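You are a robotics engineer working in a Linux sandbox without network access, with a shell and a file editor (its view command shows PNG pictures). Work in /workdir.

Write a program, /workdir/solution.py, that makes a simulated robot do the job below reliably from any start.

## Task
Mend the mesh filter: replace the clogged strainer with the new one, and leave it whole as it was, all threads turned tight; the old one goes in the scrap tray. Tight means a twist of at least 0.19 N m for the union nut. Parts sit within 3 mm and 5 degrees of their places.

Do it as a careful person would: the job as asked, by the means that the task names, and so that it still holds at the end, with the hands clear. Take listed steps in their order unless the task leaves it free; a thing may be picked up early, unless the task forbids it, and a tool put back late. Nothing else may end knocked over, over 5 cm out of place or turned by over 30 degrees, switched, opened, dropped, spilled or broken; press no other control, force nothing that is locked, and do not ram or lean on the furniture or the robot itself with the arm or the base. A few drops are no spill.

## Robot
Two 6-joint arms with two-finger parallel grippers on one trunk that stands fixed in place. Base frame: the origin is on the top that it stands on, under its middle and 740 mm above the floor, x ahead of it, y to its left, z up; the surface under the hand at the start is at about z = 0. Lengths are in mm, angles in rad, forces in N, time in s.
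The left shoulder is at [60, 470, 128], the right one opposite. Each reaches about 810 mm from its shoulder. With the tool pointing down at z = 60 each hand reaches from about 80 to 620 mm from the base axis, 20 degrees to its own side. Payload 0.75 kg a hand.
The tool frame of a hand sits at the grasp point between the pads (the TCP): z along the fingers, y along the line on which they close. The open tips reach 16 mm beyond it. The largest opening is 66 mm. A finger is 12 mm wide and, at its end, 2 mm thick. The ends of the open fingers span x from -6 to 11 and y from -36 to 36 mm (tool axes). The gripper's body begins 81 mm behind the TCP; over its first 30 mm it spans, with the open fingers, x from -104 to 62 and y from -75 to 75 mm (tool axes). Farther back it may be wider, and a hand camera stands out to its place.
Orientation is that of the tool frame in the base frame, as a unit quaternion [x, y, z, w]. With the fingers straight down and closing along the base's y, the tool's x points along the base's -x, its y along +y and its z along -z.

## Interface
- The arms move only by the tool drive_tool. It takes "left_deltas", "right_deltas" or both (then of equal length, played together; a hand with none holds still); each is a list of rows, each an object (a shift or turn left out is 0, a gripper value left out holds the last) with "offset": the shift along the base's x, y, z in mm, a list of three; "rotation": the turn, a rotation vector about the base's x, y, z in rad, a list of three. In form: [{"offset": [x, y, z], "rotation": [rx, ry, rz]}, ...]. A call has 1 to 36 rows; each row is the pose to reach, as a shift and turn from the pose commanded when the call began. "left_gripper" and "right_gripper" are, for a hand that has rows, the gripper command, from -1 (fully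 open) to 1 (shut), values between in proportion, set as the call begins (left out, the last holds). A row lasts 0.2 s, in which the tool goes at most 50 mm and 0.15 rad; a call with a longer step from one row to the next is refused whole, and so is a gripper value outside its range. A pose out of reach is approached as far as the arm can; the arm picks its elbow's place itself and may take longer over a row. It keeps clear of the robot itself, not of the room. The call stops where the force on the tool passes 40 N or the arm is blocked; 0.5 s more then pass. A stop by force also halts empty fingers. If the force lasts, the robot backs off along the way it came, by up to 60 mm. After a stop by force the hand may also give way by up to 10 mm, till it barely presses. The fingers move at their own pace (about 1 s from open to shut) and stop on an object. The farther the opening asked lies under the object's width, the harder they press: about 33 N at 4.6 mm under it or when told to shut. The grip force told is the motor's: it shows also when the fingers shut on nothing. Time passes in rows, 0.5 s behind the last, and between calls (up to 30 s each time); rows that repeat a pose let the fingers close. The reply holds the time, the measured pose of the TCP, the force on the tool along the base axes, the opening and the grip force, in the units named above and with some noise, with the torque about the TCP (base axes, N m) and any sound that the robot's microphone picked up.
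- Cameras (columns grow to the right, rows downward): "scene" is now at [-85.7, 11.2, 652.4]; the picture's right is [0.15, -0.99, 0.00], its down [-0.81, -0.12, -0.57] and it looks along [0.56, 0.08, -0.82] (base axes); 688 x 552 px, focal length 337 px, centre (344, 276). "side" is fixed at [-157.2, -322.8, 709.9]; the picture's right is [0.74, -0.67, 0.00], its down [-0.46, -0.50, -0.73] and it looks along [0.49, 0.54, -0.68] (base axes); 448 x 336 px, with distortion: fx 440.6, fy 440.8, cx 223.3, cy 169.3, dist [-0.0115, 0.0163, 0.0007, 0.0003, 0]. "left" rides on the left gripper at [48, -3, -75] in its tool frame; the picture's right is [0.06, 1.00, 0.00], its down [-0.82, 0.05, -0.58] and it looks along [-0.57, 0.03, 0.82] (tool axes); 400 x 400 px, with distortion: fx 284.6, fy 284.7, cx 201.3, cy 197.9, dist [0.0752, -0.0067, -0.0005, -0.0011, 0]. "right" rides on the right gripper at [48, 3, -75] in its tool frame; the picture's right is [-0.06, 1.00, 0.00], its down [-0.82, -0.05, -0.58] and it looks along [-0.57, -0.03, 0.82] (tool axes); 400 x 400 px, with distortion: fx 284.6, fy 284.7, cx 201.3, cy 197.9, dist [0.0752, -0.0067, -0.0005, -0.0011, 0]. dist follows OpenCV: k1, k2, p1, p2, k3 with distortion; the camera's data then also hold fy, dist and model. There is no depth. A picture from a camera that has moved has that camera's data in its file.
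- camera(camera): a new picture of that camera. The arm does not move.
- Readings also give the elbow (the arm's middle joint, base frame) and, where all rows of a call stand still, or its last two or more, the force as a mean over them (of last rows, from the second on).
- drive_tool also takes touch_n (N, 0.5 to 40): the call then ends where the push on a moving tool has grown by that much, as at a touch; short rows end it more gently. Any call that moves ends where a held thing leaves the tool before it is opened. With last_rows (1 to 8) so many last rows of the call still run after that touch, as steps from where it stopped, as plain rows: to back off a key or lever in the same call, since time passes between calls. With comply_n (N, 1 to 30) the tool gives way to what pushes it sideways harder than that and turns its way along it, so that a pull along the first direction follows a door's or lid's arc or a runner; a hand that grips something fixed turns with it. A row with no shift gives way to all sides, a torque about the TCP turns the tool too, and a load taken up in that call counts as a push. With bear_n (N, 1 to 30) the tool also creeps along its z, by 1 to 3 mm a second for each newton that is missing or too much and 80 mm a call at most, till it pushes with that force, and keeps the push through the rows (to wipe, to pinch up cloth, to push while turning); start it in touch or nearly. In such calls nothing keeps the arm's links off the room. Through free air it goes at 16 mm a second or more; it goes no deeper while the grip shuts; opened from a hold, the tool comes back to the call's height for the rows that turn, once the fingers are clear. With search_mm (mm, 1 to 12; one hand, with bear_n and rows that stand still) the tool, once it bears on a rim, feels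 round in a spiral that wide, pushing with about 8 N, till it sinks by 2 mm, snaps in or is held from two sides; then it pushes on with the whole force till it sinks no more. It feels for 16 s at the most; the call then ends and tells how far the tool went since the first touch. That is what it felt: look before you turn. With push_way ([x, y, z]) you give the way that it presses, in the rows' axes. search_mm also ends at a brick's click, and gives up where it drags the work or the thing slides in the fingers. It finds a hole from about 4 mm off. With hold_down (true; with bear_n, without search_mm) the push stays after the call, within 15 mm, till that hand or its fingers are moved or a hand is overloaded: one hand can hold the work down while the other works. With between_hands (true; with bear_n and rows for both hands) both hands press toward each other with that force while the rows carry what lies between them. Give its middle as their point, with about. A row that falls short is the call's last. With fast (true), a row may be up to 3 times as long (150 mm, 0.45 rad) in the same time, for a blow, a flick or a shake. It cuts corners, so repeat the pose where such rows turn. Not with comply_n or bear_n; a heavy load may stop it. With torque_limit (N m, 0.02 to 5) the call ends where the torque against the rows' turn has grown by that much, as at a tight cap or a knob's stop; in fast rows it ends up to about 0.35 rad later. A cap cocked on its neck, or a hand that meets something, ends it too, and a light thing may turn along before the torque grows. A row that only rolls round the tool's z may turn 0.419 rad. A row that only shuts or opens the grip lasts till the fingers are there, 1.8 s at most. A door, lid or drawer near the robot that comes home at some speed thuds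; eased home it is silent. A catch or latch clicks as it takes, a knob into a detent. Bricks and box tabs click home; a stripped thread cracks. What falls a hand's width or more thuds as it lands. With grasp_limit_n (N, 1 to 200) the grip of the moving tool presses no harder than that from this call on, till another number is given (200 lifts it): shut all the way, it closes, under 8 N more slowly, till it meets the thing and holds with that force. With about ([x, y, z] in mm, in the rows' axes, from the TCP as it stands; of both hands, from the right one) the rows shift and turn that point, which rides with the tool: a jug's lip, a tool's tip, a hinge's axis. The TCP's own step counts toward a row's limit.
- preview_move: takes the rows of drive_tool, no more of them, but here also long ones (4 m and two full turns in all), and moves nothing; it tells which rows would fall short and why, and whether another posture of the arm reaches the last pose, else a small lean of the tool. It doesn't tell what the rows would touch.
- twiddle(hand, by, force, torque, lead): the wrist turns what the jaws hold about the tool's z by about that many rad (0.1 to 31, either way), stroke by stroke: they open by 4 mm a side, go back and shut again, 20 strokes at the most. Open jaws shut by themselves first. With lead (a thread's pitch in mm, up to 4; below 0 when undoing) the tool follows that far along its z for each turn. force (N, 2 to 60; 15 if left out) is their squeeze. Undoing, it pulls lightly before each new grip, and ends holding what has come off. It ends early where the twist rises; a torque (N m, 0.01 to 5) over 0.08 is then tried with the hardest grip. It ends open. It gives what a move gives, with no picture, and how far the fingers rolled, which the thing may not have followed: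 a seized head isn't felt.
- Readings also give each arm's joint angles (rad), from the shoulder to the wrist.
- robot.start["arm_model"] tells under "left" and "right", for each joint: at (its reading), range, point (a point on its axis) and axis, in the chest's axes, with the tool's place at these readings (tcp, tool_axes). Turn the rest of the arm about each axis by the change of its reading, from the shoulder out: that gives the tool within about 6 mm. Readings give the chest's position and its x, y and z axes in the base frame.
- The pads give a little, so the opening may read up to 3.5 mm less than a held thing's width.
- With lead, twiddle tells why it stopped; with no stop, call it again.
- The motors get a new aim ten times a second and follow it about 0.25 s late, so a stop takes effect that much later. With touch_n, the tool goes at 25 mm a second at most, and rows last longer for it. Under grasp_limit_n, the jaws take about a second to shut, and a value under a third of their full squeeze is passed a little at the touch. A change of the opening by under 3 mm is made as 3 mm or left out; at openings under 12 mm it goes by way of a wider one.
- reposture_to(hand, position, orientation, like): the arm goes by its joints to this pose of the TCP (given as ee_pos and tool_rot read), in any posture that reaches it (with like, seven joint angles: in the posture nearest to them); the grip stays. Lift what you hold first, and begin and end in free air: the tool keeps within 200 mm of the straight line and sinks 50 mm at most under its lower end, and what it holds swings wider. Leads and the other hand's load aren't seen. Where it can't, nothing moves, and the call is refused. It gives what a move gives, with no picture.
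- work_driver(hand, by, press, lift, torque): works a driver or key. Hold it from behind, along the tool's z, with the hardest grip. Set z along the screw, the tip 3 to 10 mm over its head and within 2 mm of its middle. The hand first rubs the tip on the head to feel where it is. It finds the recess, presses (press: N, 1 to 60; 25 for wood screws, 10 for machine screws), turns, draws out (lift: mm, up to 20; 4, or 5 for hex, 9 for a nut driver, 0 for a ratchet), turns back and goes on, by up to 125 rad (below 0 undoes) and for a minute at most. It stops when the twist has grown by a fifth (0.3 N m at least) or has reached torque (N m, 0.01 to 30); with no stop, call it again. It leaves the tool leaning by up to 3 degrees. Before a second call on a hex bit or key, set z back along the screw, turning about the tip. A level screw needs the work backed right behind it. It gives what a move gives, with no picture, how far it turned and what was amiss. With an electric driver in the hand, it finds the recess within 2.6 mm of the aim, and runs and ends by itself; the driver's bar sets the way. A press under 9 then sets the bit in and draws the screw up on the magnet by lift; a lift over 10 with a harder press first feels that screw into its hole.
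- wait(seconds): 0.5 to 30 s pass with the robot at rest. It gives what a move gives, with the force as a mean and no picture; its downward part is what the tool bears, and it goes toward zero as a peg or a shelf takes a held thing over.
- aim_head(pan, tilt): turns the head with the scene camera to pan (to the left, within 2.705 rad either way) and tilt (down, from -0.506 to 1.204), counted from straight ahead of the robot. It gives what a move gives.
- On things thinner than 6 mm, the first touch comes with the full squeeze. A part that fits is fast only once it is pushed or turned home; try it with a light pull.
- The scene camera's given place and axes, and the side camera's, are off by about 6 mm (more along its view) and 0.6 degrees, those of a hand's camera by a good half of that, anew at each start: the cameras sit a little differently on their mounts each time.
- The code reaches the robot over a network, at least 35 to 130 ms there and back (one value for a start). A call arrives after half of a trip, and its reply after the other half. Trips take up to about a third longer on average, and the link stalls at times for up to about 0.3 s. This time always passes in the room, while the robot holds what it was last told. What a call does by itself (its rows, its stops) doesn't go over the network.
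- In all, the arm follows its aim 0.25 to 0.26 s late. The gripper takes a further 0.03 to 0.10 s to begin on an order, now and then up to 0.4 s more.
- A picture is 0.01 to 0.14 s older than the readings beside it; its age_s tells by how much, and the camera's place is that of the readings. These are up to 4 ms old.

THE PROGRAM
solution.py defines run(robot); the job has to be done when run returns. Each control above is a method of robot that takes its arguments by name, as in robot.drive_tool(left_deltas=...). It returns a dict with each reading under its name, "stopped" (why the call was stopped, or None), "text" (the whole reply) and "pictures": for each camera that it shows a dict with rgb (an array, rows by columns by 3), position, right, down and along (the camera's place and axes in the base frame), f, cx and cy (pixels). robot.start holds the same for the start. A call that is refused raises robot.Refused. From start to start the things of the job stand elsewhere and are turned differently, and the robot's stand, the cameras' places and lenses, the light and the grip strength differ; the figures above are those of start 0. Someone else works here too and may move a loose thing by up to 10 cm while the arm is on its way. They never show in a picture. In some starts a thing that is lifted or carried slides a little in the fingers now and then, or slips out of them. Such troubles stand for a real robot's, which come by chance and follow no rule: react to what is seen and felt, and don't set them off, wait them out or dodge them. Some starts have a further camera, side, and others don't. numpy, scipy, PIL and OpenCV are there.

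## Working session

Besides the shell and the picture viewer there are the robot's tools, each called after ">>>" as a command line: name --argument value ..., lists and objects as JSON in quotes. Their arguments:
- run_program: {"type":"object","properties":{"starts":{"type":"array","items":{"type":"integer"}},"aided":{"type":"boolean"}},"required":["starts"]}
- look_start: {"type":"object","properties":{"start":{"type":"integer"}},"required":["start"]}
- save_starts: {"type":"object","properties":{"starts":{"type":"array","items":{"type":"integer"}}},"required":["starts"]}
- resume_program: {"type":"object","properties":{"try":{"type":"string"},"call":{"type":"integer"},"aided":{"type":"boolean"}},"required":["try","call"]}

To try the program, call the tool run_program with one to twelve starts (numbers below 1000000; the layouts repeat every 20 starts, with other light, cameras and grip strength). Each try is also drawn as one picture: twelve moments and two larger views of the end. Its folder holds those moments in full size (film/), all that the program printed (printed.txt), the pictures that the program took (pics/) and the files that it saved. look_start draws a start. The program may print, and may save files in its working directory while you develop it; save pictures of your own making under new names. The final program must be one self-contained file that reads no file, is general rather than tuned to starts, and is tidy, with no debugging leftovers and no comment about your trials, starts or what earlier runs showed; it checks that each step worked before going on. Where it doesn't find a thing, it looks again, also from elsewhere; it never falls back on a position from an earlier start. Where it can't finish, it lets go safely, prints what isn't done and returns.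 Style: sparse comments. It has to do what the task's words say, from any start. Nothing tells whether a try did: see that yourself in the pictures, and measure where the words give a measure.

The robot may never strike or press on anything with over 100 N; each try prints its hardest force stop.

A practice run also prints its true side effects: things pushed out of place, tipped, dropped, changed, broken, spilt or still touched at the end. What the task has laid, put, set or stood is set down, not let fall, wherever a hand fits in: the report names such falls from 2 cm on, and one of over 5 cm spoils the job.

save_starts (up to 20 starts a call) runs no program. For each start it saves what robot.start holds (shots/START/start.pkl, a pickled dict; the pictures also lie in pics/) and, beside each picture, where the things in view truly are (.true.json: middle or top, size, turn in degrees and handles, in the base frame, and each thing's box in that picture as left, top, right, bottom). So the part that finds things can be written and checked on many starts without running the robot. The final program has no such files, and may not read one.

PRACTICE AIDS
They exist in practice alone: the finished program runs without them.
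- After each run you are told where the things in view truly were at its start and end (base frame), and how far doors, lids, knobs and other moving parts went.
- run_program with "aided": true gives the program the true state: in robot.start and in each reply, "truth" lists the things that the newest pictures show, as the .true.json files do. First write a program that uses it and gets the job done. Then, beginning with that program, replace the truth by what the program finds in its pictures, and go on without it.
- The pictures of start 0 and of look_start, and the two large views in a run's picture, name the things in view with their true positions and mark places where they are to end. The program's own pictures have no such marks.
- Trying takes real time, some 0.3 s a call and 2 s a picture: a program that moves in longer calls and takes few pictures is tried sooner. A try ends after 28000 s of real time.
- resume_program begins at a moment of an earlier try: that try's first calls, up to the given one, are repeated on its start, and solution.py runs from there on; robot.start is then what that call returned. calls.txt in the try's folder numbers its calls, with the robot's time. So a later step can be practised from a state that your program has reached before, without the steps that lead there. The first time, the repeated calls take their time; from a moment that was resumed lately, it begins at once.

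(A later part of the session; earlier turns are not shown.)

```bash
cd /workdir && grep -h darkened runs/038_*/log.txt | tr '\n' ';'; echo; sed -n '/===== take out/,$p' runs/038_start1057/log.txt | sed 's/  */ /g' | grep -v "~~\|\^\^" | cut -c1-200 | head -48
```

```text
darkened ('scene', 'side', 'left', 'right') uint8;darkened ('scene', 'side') uint8;darkened ('scene', 'side') uint8;darkened ('left', 'right') uint8;darkened ('scene', 'side', 'left', 'right') uint8;darkened ('scene', 'side') uint8;darkened ('left', 'right') uint8;darkened ('left', 'right') uint8;darkened ('scene', 'side') uint8;darkened ('scene', 'side', 'left', 'right') uint8;darkened ('left', 'right') uint8;darkened () uint8;
===== take out the clogged strainer and pull its plug call 134 time 176.9 real 233
search free spot [172.6 16.69 0. ]
 plate 31 0.94 [-0.07 0.22 0.24]
 rehearse [ 0.01 -0.28 0.99]
148 touch [ 182.6 -103.31 116.48] r [ 182.42 -102.7 116.87] tilt [-0. 0.] F [ 0. 1. 11.1] Tz 0.0 w 18.6
149 pinch r [ 182.62 -102.57 116.89] tilt [0. 0.] F [-1.5 -0.5 11.5] Tz 0.02 w 12.4
157 follow plugged strainer foot [ 0.71 -0.05 -1.19] tilt [-0. -0.] 38 0.97 w 12.4
167 pull 0 r [170.74 15. 172.29] tilt [-0.03 0. ] F [ -2.8 -13.9 -15.2] Tz 0.01 w 12.7
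167 l [172.4 14.29 196.58] tilt [0. 0.] F [1.9 2.1 4.7] Tz -0.05 w 21.3
169 pull 5 r [170.71 17.07 175.92] tilt [-0.02 0. ] F [ -2.2 -7.7 -14.3] Tz -0.05 w 12.7
169 l [172.48 15.67 199.65] tilt [ 0. -0.] F [ 1.3 -0.4 8.1] Tz -0.04 w 21.3
171 pull 10 r [172.84 27.43 190.66] tilt [0.04 0. ] F [ 2.4 12. 3.9] Tz 0.0 w 12.7
171 l [171.34 19.17 176.87] tilt [-0.07 -0. ] F [0. 0.1 3.4] Tz 0.05 w 21.3
===== lay the clogged strainer in the tray call 175 time 237.8 real 291
 # refused drive_tool row 5 steps farther than a row can; nothing moved
 File "solution.py", line 487, in travel
 self.go(p, step)
 File "solution.py", line 474, in go
 stopped = self.move(p, step)
 File "solution.py", line 468, in move
 stopped = self.drive(commands[i:i + 36], **options)
 File "solution.py", line 417, in drive
 state = self.rig.call('drive_tool', **{f'{self.name}_deltas': rows}, **options)
 File "solution.py", line 632, in call
 self.state = getattr(self.robot, name)(**arguments)
 File "solution.py", line 1229, in g
 try: o = f(**kw)
Refused: row 5 steps farther than a row can; nothing moved

175 end r [ 331.12 -399.2 245.93] tilt [0.02 0. ] F [-0.2 -0.8 3.6] Tz 0.04 w 12.7
175 end l [133.41 222.42 213.88] tilt [0.01 0.04] F [-1.4 4.3 -3. ] Tz -0.01 w 21.3
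 true new strainer [246.0, -28.0, 31.0] yaw 64.0 tilt 0 [0.0, 62.0]
 true swirl plug [327.0, -397.0, 260.0] yaw -149.0 tilt 1 [247.0, 273.0]
 true filter bowl [130.0, -242.0, 53.0] yaw -117.0 tilt 0 [0.0, 106.0]
 true light guard sleeve [130.0, -242.0, 51.0] yaw -170.0 tilt 0 [18.0, 84.0]
 true union nut [130.0, -242.0, 9.0] yaw -170.0 tilt 0 [0.0, 18.0]
 true clogged strainer [133.0, 220.0, 231.0] yaw -151.0 tilt 89 [216.0, 245.0]
 true sieve scrap None yaw -81.0 tilt None None
 true scrap tray [148.0, 149.0, 15.0] yaw -81.0 tilt 0 [0.0, 30.0]
 true filter leaflet [480.0, -120.0, 133.0] yaw -90.0 tilt 0 [0.0, 265.0]
===== lay the clogged strainer in the tray call 176 time 237.8 real 292
 # refused drive_tool row 1 steps farther than a row can; nothing moved
 File "solution.py", line 487, in travel
 self.go(p, step)
```

```bash
cd /workdir && for s in 1022 1005; do echo == $s; sed -n '/===== set the bowl/,/===== take out/p' runs/038_start$s/log.txt | sed 's/  */ /g' | grep -v "~~\|\^\^\|File\|true sieve\|true scrap\|leaflet" | cut -c1-170; done
```

```text
== 1022
===== set the bowl aside call 82 time 152.4 real 194
 strainer [ 259.12 -169.25 0. ] 1.0
search new strainer [ 259.12 -169.25 0. ]
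search free spot [215.78 -77.91 0. ]
 bowl on filter 1.0
search bowl [325.78 -7.91 50. ]
 plate 29 0.94 [-0.14 -0.03 0.03]
 rehearse [ 0.33 -0.42 -0.44]
104 touch [325.78 -7.91 143.48] r [324.9 -7.65 142.82] tilt [0. 0.] F [0.1 1.9 5. ] Tz -0.06 w 19.0
105 pinch r [326.12 -8.34 143.02] tilt [ 0. -0.] F [1.3 1.3 7.2] Tz 0.0 w 12.6
 # 106 drive_tool stopped in row 6 (right hand): the held thing left the tool; the commanded pose is now the measured one
TROUBLE Traceback (most recent call last):
 step()
 self.fetch_bowl(spot)
 self.pick(arm, BOWL, p, SHOULDER - SEAT)
 arm.move(foot + 15 * UP)
 stopped = self.drive(commands[i:i + 36], **options)
 raise Trouble(f'the {part.name} slipped out of the fingers')
<run_path>.Trouble: the bowl slipped out of the fingers

106 end r [326.15 -8.6 158.29] tilt [-0. -0.] F [0.3 0.9 0.3] Tz -0.02 w 0.0
106 end l [327.01 402.85 247.45] tilt [0.02 0. ] F [ 0.1 0.1 -0.4] Tz 0.02 w 66.0
 true new strainer [261.0, -160.0, 31.0] yaw 100.0 tilt 0 [0.0, 62.0]
 true swirl plug [330.0, 0.0, 117.0] yaw -90.0 tilt 0 [104.0, 129.0]
 true filter bowl [330.0, -1.0, 103.0] yaw 136.0 tilt 0 [50.0, 156.0]
 true light guard sleeve [330.0, -1.0, 105.0] yaw 65.0 tilt 0 [72.0, 138.0]
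 true union nut [330.0, 0.0, 63.0] yaw 66.0 tilt 0 [54.0, 72.0]
===== set the bowl aside call 110 time 173.3 real 218
 strainer [ 259.12 -169.25 0. ] 1.0
search new strainer [ 259.12 -169.25 0. ]
search free spot [215.78 -77.91 0. ]
 bowl on filter 1.0
search bowl [325.78 -7.91 50. ]
 plate 32 0.91 [-0.19 0.09 0.19]
 rehearse [-0.4 -1.08 1.66]
 rehearse [-0.33 0.69 -1.84]
 rehearse [ 0.16 0.05 -1.15]
137 touch [325.78 -7.91 143.48] r [325.88 -9.78 143.72] tilt [ 0. -0.01] F [0.8 0. 3.5] Tz 0.04 w 19.0
138 pinch r [326.07 -9.7 143.02] tilt [ 0. -0.01] F [0. 1.7 7.2] Tz -0.04 w 12.7
143 follow bowl foot [-0.36 0.16 -1.75] tilt [-0.58 -0.57] 67 0.74 w 12.7
145 press 3 r [214.66 -80.47 -0.2 ] tilt [-0.01 0. ] F [0. 0.8 3.1] Tz 0.02 w 12.7
146 eased r [215.24 -79.95 1.41] tilt [0. 0.] F [ 3.5 9.1 -1.4] Tz 0.0 w 12.7
 outline bowl [214.99 -80.39 0. ] moved [-0.8 -2.48 0. ] 43 0.96
===== take out the clogged strainer and pull its plug call 149 time 216.3 real 282
== 1005
===== set the bowl aside call 108 time 137.6 real 182
 strainer [ 61.06 -117.14 0. ] 1.0
search new strainer [ 61.06 -117.14 0. ]
search free spot [ 177.73 -231.81 0. ]
 bowl on filter 1.0
search bowl [227.73 -91.81 50. ]
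 plate 55 0.98 [-0.13 0.19 0.04]
 rehearse [-0.22 0.55 -0.27]
133 touch [227.73 -91.81 142.5 ] r [228.01 -92.71 141.44] tilt [-0.01 -0. ] F [0.2 0.8 6.3] Tz 0.04 w 19.5
134 pinch r [228.21 -92.1 142.39] tilt [ 0. -0.] F [ 1.2 3.7 11.8] Tz 0.03 w 12.6
 # 135 drive_tool stopped in row 6 (right hand): the held thing left the tool; the commanded pose is now the measured one
TROUBLE Traceback (most recent call last):
 step()
 self.fetch_bowl(spot)
 self.pick(arm, BOWL, p, SHOULDER - SEAT)
 arm.move(foot + 15 * UP)
 stopped = self.drive(commands[i:i + 36], **options)
 raise Trouble(f'the {part.name} slipped out of the fingers')
<run_path>.Trouble: the bowl slipped out of the fingers

135 end r [228.55 -92.99 158.45] tilt [ 0. -0.] F [2.4 6. 2.5] Tz 0.01 w 0.0
135 end l [328.1 401.4 247.24] tilt [0.01 0. ] F [-0.2 -0.3 0. ] Tz -0.01 w 66.0
 true new strainer [62.0, -125.0, 31.0] yaw -17.0 tilt 0 [0.0, 62.0]
 true swirl plug [230.0, -100.0, 117.0] yaw -90.0 tilt 0 [104.0, 129.0]
 true filter bowl [230.0, -100.0, 103.0] yaw -82.0 tilt 0 [50.0, 156.0]
 true light guard sleeve [230.0, -100.0, 105.0] yaw -158.0 tilt 0 [72.0, 138.0]
 true union nut [230.0, -100.0, 63.0] yaw -159.0 tilt 0 [54.0, 72.0]
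 true clogged strainer [230.0, -100.0, 81.0] yaw -90.0 tilt 0 [50.0, 112.0]
===== set the bowl aside call 139 time 158.7 real 206
 strainer [ 61.06 -117.14 0. ] 1.0
search new strainer [ 61.06 -117.14 0. ]
search free spot [ 177.73 -231.81 0. ]
 bowl on filter 1.0
search bowl [227.73 -91.81 50. ]
 plate 59 1.0 [ 0. 0.03 -0.07]
 rehearse [-0.53 -0.92 -0.45]
 rehearse [-0.63 -0.2 -0.39]
167 touch [227.73 -91.81 142.5 ] r [228.52 -92.58 141.93] tilt [ 0. -0.] F [-1.9 -1.6 3.8] Tz 0.06 w 18.9
168 pinch r [228.41 -92.38 142.48] tilt [ 0. -0.] F [-0.5 -0.3 6.3] Tz 0.04 w 12.6
176 follow bowl foot [ 2.15 0.91 -0.58] tilt [-0.6 -0.75] 63 0.7 w 12.6
178 press 3 r [ 177.05 -233.25 0.4 ] tilt [-0.01 -0. ] F [-0.8 0.7 10.1] Tz 0.07 w 12.6
179 eased r [ 176.71 -233.94 2.6 ] tilt [-0. -0.] F [ 3.8 6.3 -3.3] Tz -0.02 w 12.6
 outline bowl [ 177.24 -235.31 0. ] moved [-0.49 -3.5 0. ] 38 0.81
===== take out the clogged strainer and pull its plug call 185 time 198.9 real 259
```

```bash
cd /workdir && sed -n '/===== plug the new/,/===== seat/p' runs/038_start1091/log.txt | sed 's/  */ /g' | grep -v "~~\|\^\^\|File\|true sieve\|true scrap\|leaflet" | cut -c1-190
```

```text
===== plug the new strainer call 217 time 272.2 real 315
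 strainer [ 406.72 -200.26 0. ] 1.0
search new strainer [ 406.72 -200.26 0. ]
 strainer [ 410.1 -198.88 0. ] 0.83
 outline new strainer [ 402.06 -204.85 -0. ] moved [-8.04 -5.97 -0. ] 62 0.85
 outline new strainer [ 403.36 -203.42 -0. ] moved [ 1.29 1.43 -0. ] 32 0.68
236 follow plug foot [ 0.58 -0.02 -0.73] tilt [-0.01 0. ] 32 0.89 w 12.6
 rehearse [-0.85 -0.46 -1.32]
 rehearse [-0.09 -0.1 -0. ]
241 feel [0. 0. 0.] r [ 402.56 -204.32 57. ] tilt [ 0. -0.] F [-0.3 0.2 8.6] Tz -0.04 w 12.6
242 press 6 r [ 402.39 -204.23 56.91] tilt [ 0. -0.] F [ 0.4 -0.5 13.1] Tz -0.05 w 12.6
243 press 10 r [ 401.99 -204.65 56.81] tilt [-0. -0.] F [ 2.5 2.1 16.2] Tz 0.01 w 12.6
244 press 15 r [ 401.07 -205.59 56.28] tilt [-0.01 -0. ] F [-0.3 -1.1 21.9] Tz -0.05 w 12.6
245 press 19 r [ 400.55 -205.8 56.17] tilt [-0.01 -0. ] F [-0.4 -1. 28.5] Tz 0.02 w 12.6
246 press 22 r [ 398.91 -207.48 56.23] tilt [-0.03 -0. ] F [-7.4 -7.4 32.8] Tz 0.02 w 12.6
 # 247 drive_tool stopped in row 3 (right hand): the force on the tool passed its limit at 40 N (the readings are from after the stop); the commanded pose is now the measured one
247 press 28 r [ 399.6 -207.5 56.65] tilt [-0.03 -0.01] F [-1.3 -1.2 1.3] Tz 0.04 w 12.6
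248 press 0 r [ 405.21 -202.37 56.87] tilt [ 0.01 -0. ] F [5.8 4.4 1. ] Tz 0.04 w 12.6
TROUBLE Traceback (most recent call last):
 step()
 self.push_home(arm, aim, LENGTH - SPIGOT, (10, 15, 19, 22))
 raise Trouble(f'the {arm.held.name} does not go home')
<run_path>.Trouble: the plug does not go home

248 end r [ 405.21 -202.37 56.87] tilt [ 0.01 -0. ] F [5.8 4.4 1. ] Tz 0.04 w 12.6
248 end l [331.43 399.86 237.57] tilt [-0.01 0. ] F [-1.1 -0.4 0.8] Tz 0.0 w 40.8
 true new strainer [417.0, -204.0, 31.0] yaw -58.0 tilt 0 [0.0, 62.0]
 true swirl plug [418.0, -204.0, 75.0] yaw -114.0 tilt 0 [62.0, 87.0]
 true filter bowl [240.0, 172.0, 53.0] yaw -89.0 tilt 0 [0.0, 106.0]
 true light guard sleeve [240.0, 172.0, 51.0] yaw -170.0 tilt 0 [18.0, 84.0]
 true union nut [240.0, 171.0, 9.0] yaw -168.0 tilt 0 [0.0, 18.0]
 true clogged strainer [209.0, 312.0, 17.0] yaw -136.0 tilt 90 [4.0, 30.0]
===== plug the new strainer call 249 time 299.6 real 343
 strainer [ 408.72 -200.26 0. ] 0.54
 strainer [ 402.72 -200.26 0. ] 1.0
search new strainer [ 402.72 -200.26 0. ]
 strainer [ 403.86 -202.26 0. ] 0.88
 outline new strainer [ 401.62 -204.99 -0. ] moved [-2.24 -2.73 -0. ] 59 0.82
 outline new strainer [ 403.22 -203.75 -0. ] moved [ 1.6 1.24 -0. ] 33 0.73
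276 follow plug foot [-0.06 0.07 0.1 ] tilt [-0. 0.] 33 0.94 w 12.6
 rehearse [-1.14 0.29 -1.52]
 rehearse [ 0.39 -0.45 0.58]
 rehearse [ 0.38 0.1 -0.5 ]
283 feel [0. 0. 0.] r [ 401.96 -204.5 56.93] tilt [-0. 0.] F [1.5 0.5 6.8] Tz -0.01 w 12.6
284 press 6 r [ 401.91 -204.47 56.74] tilt [-0. 0.] F [-0.2 0.9 12.1] Tz -0.03 w 12.6
285 press 10 r [ 401.77 -204.43 56.64] tilt [-0. 0.] F [ 2.4 2.7 17.8] Tz 0.03 w 12.6
286 press 15 r [ 400.58 -205.26 56.54] tilt [-0.01 0.01] F [ 1.6 1. 22.5] Tz -0.08 w 12.6
287 press 19 r [ 399.59 -206.65 56.68] tilt [-0.02 0. ] F [-3.1 -2.4 28.2] Tz -0.02 w 12.6
288 press 22 r [ 399.46 -206.67 56.59] tilt [-0.02 0. ] F [-6.1 -4.4 29.7] Tz -0.03 w 12.6
289 press 28 r [ 397.43 -208.15 55.98] tilt [-0.04 0. ] F [-9.6 -8.1 37.6] Tz 0.02 w 12.6
290 press 0 r [ 403.22 -203.53 54.9 ] tilt [-0. 0.] F [-1.2 -1. 3.4] Tz 0.0 w 12.6
===== seat the new strainer call 292 time 342.0 real 383
```

```bash
cd /workdir && cat tt.py; python3 tt.py 038_start1091 230 296 r plug new | cut -c1-200 | awk 'NR<22 || NR>40'; sed -n '/===== seat/,/===== put/p' runs/038_start1091/log.txt | sed 's/  */ /g' | cut -c1-170
```

```text
import pickle,sys
T=pickle.load(open(f'runs/{sys.argv[1]}/truth.pkl','rb'))
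a,b=int(sys.argv[2]),int(sys.argv[3]); names=sys.argv[5:]; side=sys.argv[4]
for t in T:
    if a<=t[0]<=b:
        s=f'{t[0]} {t[1][0]} {t[2]} ee{t[4] if side=="l" else t[5]} w{t[6] if side=="l" else t[7]}'
        for n in names:
            for x in t[3]:
                if n in x['name'] and 'centre' in x: s+=f" |{n} {[int(v) for v in x['centre']]} t{x['tilt']} {[int(v) for v in x['foot_top_z']]}"
        print(s)
230 c None eeNone wNone |plug [415, -206, 104] t1 [91, 116] |new [418, -203, 31] t0 [0, 62]
231 c None eeNone wNone |plug [415, -206, 104] t1 [91, 116] |new [418, -203, 31] t0 [0, 62]
232 d 284.9 ee[410.5, -201.9, 115.9] w12.6 |plug [417, -205, 94] t1 [82, 107] |new [418, -203, 31] t0 [0, 62]
233 c None eeNone wNone |plug [417, -205, 94] t1 [82, 107] |new [418, -203, 31] t0 [0, 62]
234 c None eeNone wNone |plug [417, -205, 94] t1 [82, 107] |new [418, -203, 31] t0 [0, 62]
235 c None eeNone wNone |plug [417, -205, 94] t1 [82, 107] |new [418, -203, 31] t0 [0, 62]
236 c None eeNone wNone |plug [417, -205, 94] t1 [82, 107] |new [418, -203, 31] t0 [0, 62]
237 d 285.9 ee[409.6, -201.3, 114.6] w12.6 |plug [416, -205, 93] t1 [81, 106] |new [418, -203, 31] t0 [0, 62]
238 d 287.5 ee[409.9, -201.5, 105.2] w12.6 |plug [417, -205, 84] t1 [71, 97] |new [418, -203, 31] t0 [0, 62]
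239 d 288.4 ee[407.7, -201.7, 113.5] w12.6 |plug [414, -205, 92] t1 [79, 105] |new [418, -203, 31] t0 [0, 62]
240 d 290.0 ee[409.1, -201.9, 103.9] w12.6 |plug [416, -205, 83] t1 [70, 95] |new [418, -203, 31] t0 [0, 62]
241 d 291.4 ee[408.4, -202.7, 95.9] w12.6 |plug [415, -206, 75] t1 [62, 87] |new [418, -203, 31] t0 [0, 62]
242 d 292.3 ee[408.3, -202.7, 95.8] w12.6 |plug [415, -206, 75] t1 [62, 87] |new [418, -204, 31] t0 [0, 62]
243 d 293.5 ee[407.9, -203.0, 95.7] w12.6 |plug [415, -207, 75] t0 [62, 87] |new [418, -204, 31] t1 [0, 62]
244 d 294.6 ee[407.3, -203.9, 95.1] w12.6 |plug [414, -208, 75] t0 [62, 87] |new [417, -204, 31] t2 [0, 63]
245 d 295.8 ee[406.9, -204.1, 95.0] w12.6 |plug [413, -208, 75] t1 [62, 87] |new [417, -204, 32] t2 [0, 63]
246 d 296.9 ee[405.7, -205.6, 95.0] w12.6 |plug [412, -209, 74] t2 [61, 88] |new [416, -205, 32] t4 [0, 64]
247 d 298.4 ee[406.6, -205.4, 95.4] w12.6 |plug [412, -209, 74] t3 [61, 88] |new [416, -205, 32] t4 [0, 64]
248 d 299.6 ee[410.9, -201.1, 95.8] w12.6 |plug [418, -204, 75] t0 [62, 87] |new [417, -204, 31] t0 [0, 62]
249 c None eeNone wNone |plug [418, -204, 75] t0 [62, 87] |new [417, -204, 31] t0 [0, 62]
250 c None eeNone wNone |plug [418, -204, 75] t0 [62, 87] |new [417, -204, 31] t0 [0, 62]
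270 c None eeNone wNone |plug [413, -206, 104] t1 [91, 116] |new [417, -204, 31] t0 [0, 62]
271 c None eeNone wNone |plug [413, -206, 104] t1 [91, 116] |new [417, -204, 31] t0 [0, 62]
272 d 322.6 ee[408.7, -202.0, 117.0] w12.6 |plug [415, -205, 96] t0 [83, 108] |new [417, -204, 31] t0 [0, 62]
273 c None eeNone wNone |plug [415, -205, 95] t0 [83, 108] |new [417, -204, 31] t0 [0, 62]
274 c None eeNone wNone |plug [415, -205, 95] t0 [83, 108] |new [417, -204, 31] t0 [0, 62]
275 c None eeNone wNone |plug [415, -205, 95] t0 [83, 108] |new [417, -204, 31] t0 [0, 62]
276 c None eeNone wNone |plug [415, -205, 95] t0 [83, 108] |new [417, -204, 31] t0 [0, 62]
277 d 323.6 ee[408.9, -202.0, 114.4] w12.6 |plug [415, -205, 93] t1 [81, 106] |new [417, -204, 31] t0 [0, 62]
278 d 324.9 ee[410.2, -202.5, 105.3] w12.6 |plug [417, -206, 84] t0 [71, 97] |new [417, -204, 31] t0 [0, 62]
279 d 325.9 ee[407.3, -203.0, 113.2] w12.6 |plug [414, -206, 92] t1 [79, 105] |new [417, -204, 31] t0 [0, 62]
280 d 327.5 ee[408.5, -201.8, 103.2] w12.6 |plug [415, -205, 82] t0 [69, 95] |new [417, -204, 31] t0 [0, 62]
281 d 328.6 ee[407.8, -202.3, 113.2] w12.6 |plug [414, -206, 92] t1 [79, 104] |new [417, -204, 31] t0 [0, 62]
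282 d 330.2 ee[408.5, -202.4, 104.3] w12.6 |plug [415, -206, 83] t0 [70, 95] |new [417, -204, 31] t0 [0, 62]
283 d 331.6 ee[408.0, -202.8, 95.7] w12.6 |plug [415, -207, 74] t1 [62, 87] |new [417, -204, 31] t0 [0, 62]
284 d 332.5 ee[408.0, -202.8, 95.5] w12.6 |plug [415, -207, 74] t1 [62, 87] |new [417, -204, 31] t0 [0, 62]
285 d 333.7 ee[407.9, -202.8, 95.4] w12.6 |plug [414, -207, 74] t1 [62, 87] |new [417, -204, 31] t0 [0, 62]
286 d 334.8 ee[406.8, -203.5, 95.3] w12.6 |plug [414, -208, 75] t1 [62, 87] |new [417, -204, 31] t1 [0, 63]
287 d 336.0 ee[406.1, -204.7, 95.4] w12.6 |plug [412, -209, 75] t2 [62, 88] |new [416, -205, 32] t3 [0, 63]
288 d 337.1 ee[406.0, -204.7, 95.3] w12.6 |plug [412, -209, 75] t2 [61, 88] |new [416, -205, 32] t3 [0, 63]
289 d 338.3 ee[404.6, -206.0, 94.6] w12.6 |plug [411, -211, 74] t3 [61, 88] |new [415, -206, 32] t5 [0, 64]
290 d 339.4 ee[409.2, -201.9, 93.7] w12.6 |plug [416, -206, 73] t1 [60, 85] |new [417, -204, 31] t1 [0, 63]
291 d 340.4 ee[409.6, -202.0, 93.1] w30.6 |plug [417, -204, 72] t1 [59, 85] |new [417, -204, 31] t0 [0, 62]
292 d 342.0 ee[409.7, -202.4, 123.9] w30.6 |plug [417, -204, 72] t1 [59, 85] |new [417, -204, 31] t0 [0, 62]
293 c None eeNone wNone |plug [417, -204, 72] t1 [59, 85] |new [417, -204, 31] t0 [0, 62]
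294 c None eeNone wNone |plug [417, -204, 72] t1 [59, 85] |new [417, -204, 31] t0 [0, 62]
295 c None eeNone wNone |plug [417, -204, 72] t1 [59, 85] |new [417, -204, 31] t0 [0, 62]
296 c None eeNone wNone |plug [417, -204, 72] t1 [59, 85] |new [417, -204, 31] t0 [0, 62]
===== seat the new strainer call 292 time 342.0 real 383
 outline plugged strainer [ 404.3 -202.73 1.66] moved [1.08 1.01 1.67] 42 0.72
 rehearse [-0.4 0.02 -0.53]
301 touch [ 404.3 -202.73 68.6 ] r [ 404.57 -202.62 68.46] tilt [-0. 0.] F [0. 0.1 5.6] Tz -0.06 w 18.6
302 pinch r [ 404.58 -202.72 67.94] tilt [-0. 0.] F [-1.3 -1.1 6.2] Tz -0.06 w 12.6
312 follow plugged strainer foot [ 0.3 0.14 -2.76] tilt [ 0. -0.] 33 0.8 w 12.6
 rehearse [-0.86 -1.76 -1.94]
 rehearse [0.21 0.5 0.14]
317 feel [0. 0. 0.] r [315.28 49.05 51.75] tilt [-0.01 0. ] F [-2.9 -3.4 1.9] Tz -0.02 w 12.6
318 press 6 r [317.23 50.04 48.7 ] tilt [-0. -0.] F [ 0.4 -0.9 6.1] Tz 0.02 w 12.6
319 press 10 r [316.04 49.66 47.52] tilt [-0. 0.] F [ 5.2 11. 16. ] Tz -0.06 w 12.6
320 press 16 r [315.07 48.2 47.45] tilt [-0.01 0. ] F [ 1.5 2.9 21.5] Tz 0.01 w 12.6
321 press 0 r [316.57 49.94 47.67] tilt [0. 0.01] F [-1.1 -1.2 4.5] Tz -0.01 w 12.6
 outline plugged strainer [318.15 51.49 47.84] moved [ 1.43 -0.25 -2.16] 46 0.81
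 true new strainer [330.0, 50.0, 81.0] yaw -31.0 tilt 0 [50.0, 112.0]
 true swirl plug [330.0, 50.0, 117.0] yaw -87.0 tilt 1 [104.0, 130.0]
===== put the bowl back call 329 time 381.3 real 415
```

```bash
cd /workdir && wc -l core.py job.py devpart.py build.py && cat build.py && cat devpart.py
```

```text
  642 core.py
  560 job.py
   63 devpart.py
   14 build.py
 1279 total
"""python3 build.py dev [state.pkl] | final"""
import sys,re
src=open('/workdir/core.py').read()+open('/workdir/job.py').read()
if sys.argv[1]=='final':
    out=''.join(l for l in src.splitlines(True) if not l.rstrip().endswith('#D'))
else:
    dev=open('/workdir/devpart.py').read()
    if len(sys.argv)>2:
        dev=dev.replace('RESUME = None',f'RESUME = {sys.argv[2]!r}')
        src=src.replace("    robot = Spy(robot)  #D\n","    robot = Spy(robot); robot.start = pickle.load(open(RESUME, 'rb'))['start']\n")
    out=src+'\n\n'+dev
    open('/workdir/lib.py','w').write(out)
open('/workdir/solution.py','w').write(out)
compile(out,'solution.py','exec')
import pickle, traceback, time, os
np.set_printoptions(precision=2, suppress=True, linewidth=200)
LOG, VIEWS, TRUTH = [], [], []
RESUME = None
DARKEN = True
LOGF = []
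def log(*a):
    if not LOGF: LOGF.append(open('log.txt', 'w'))
    print(*[round(float(x), 2) if isinstance(x, (float, np.floating)) else x for x in a], file=LOGF[0], flush=True)
class Spy:
    def __init__(s, robot): s.r = robot; s.start = robot.start; s.Refused = robot.Refused; s.n = 0; s.truth = robot.start.get('truth'); s.t0 = time.time(); s.pick(); s.darken(s.start)
    def pick(s):
        k = int(s.start['pictures']['scene']['rgb'].sum()) % 3
        s.dark = [('scene', 'side'), ('left', 'right'), ('scene', 'side', 'left', 'right')][k] if DARKEN and np.percentile(s.start['pictures']['left']['rgb'], 90) > 60 else ()
        log('darkened', s.dark, s.start['pictures']['left']['rgb'].dtype)
    def darken(s, o):
        for k, p in o.get('pictures', {}).items():
            if k in s.dark:
                v = np.arange(256.); light = np.where(v > 10, ((v + 14) / 269) ** 2.4, v / 3295)
                d = np.interp(light[p['rgb']] / 35 * np.random.uniform(.9, 1.1), light, v)
                p['rgb'] = np.clip(np.rint(d + np.random.normal(0, .67, d.shape)), 0, 255).astype(np.uint8)
    def __getattr__(s, k):
        f = getattr(s.r, k)
        def g(**kw):
            try: o = f(**kw)
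            except s.Refused as e: log('   # refused', k, e); raise
            s.n += 1
            if k == 'camera': s.darken(o)
            if 'truth' in o: s.truth = o['truth']; TRUTH.append((s.n, k, o.get('time'), o['truth'], o.get('left_ee_pos'), o.get('right_ee_pos'), o.get('left_width'), o.get('right_width')))
            t = [l for l in o['text'].split('\n') if not l.startswith(('left_', 'right_', 'time', 'chest', 'head', 'force stops so', 'stops so far')) and 'joints allow' not in l]
            if k != 'camera' and t: log('   #', s.n, k, *t)
            return o
        return g
def show(a, tag=''):
    q = a.joints()
    log(a.rig.robot.n, tag, a.name[0], a.place(), 'tilt', np.array(a.angles(q)) - (a.tilt, 0), 'F', a.reading('force'), 'Tz', a.reading('wrist_torque')[2], 'w', a.width())
def tr(rig, *names, cam=None):
    if cam and rig.robot.truth: rig.view(cam)
    for t in rig.robot.truth or []:
        if any(n in t['name'] for n in names): log('      true', t['name'], t.get('centre'), 'yaw', t.get('yaw'), 'tilt', t.get('tilt'), t.get('foot_top_z'))
def keepview(v, tag, *more):
    VIEWS.append(dict(tag=tag, rgb=v.rgb.astype(np.float16), t=v.t, R=v.R, masked=v.masked, focal=v.focal, centre=v.centre, dist=v.dist, more=more))
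def followed(a, v, x, point, hits, share):
    log(a.rig.robot.n, 'follow', a.held.name, 'foot', (point - a.point) @ a.upright(), 'tilt', np.degrees(x[3:]), hits, share, 'w', a.width())
    keepview(v, 'follow ' + a.held.name, a.rig.robot.n, a.pose(), a.point, a.tilt, a.upright(), a.rig.robot.truth)
def keep(job, tag):
    r = job.rig.robot; log('=====', tag, 'call', r.n, 'time', job.rig.state['time'], 'real %.0f' % (time.time() - r.t0))
    d = {k: (('arm', v.name) if isinstance(v, Arm) else [a.name for a in v] if k == 'arms' else v) for k, v in vars(job).items() if k != 'rig'}
    arms = {a.name: {k: v if k != 'held' or v is None else [n for n, x in globals().items() if x is v][0] for k, v in vars(a).items() if k != 'rig'} for a in job.arms}
    pickle.dump(dict(job=d, arms=arms, n=r.n, tag=tag, start={k: v for k, v in r.start.items()}), open(f'state_{r.n}.pkl', 'wb'))
def maybe_resume(job, steps, robot):
    if not RESUME: return job, steps
    d = pickle.load(open(RESUME, 'rb')); robot.n = d['n']; rig = job.rig
    for n, v in d['arms'].items():
        a = getattr(rig, n); vars(a).update(v); a.held = a.held and globals()[a.held]
    for k, v in d['job'].items():
        setattr(job, k, [getattr(rig, n) for n in v] if k == 'arms' else getattr(rig, v[1]) if isinstance(v, tuple) and isinstance(v[0], str) else v)
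    rig.call('wait', seconds=.5)
    return job, steps[[s[0] for s in steps].index(d['tag']):]
def trace(job): log('TROUBLE', traceback.format_exc()[-900:]); [show(a, 'end') for a in job.arms]; tr(job.rig, '', cam='scene')
def finish(job):
    pickle.dump(VIEWS, open('views.pkl', 'wb')); pickle.dump(TRUTH, open('truth.pkl', 'wb'))
    log('===== end call', job.rig.robot.n, 'time', job.rig.state['time'], 'real %.0f' % (time.time() - job.rig.robot.t0))
```

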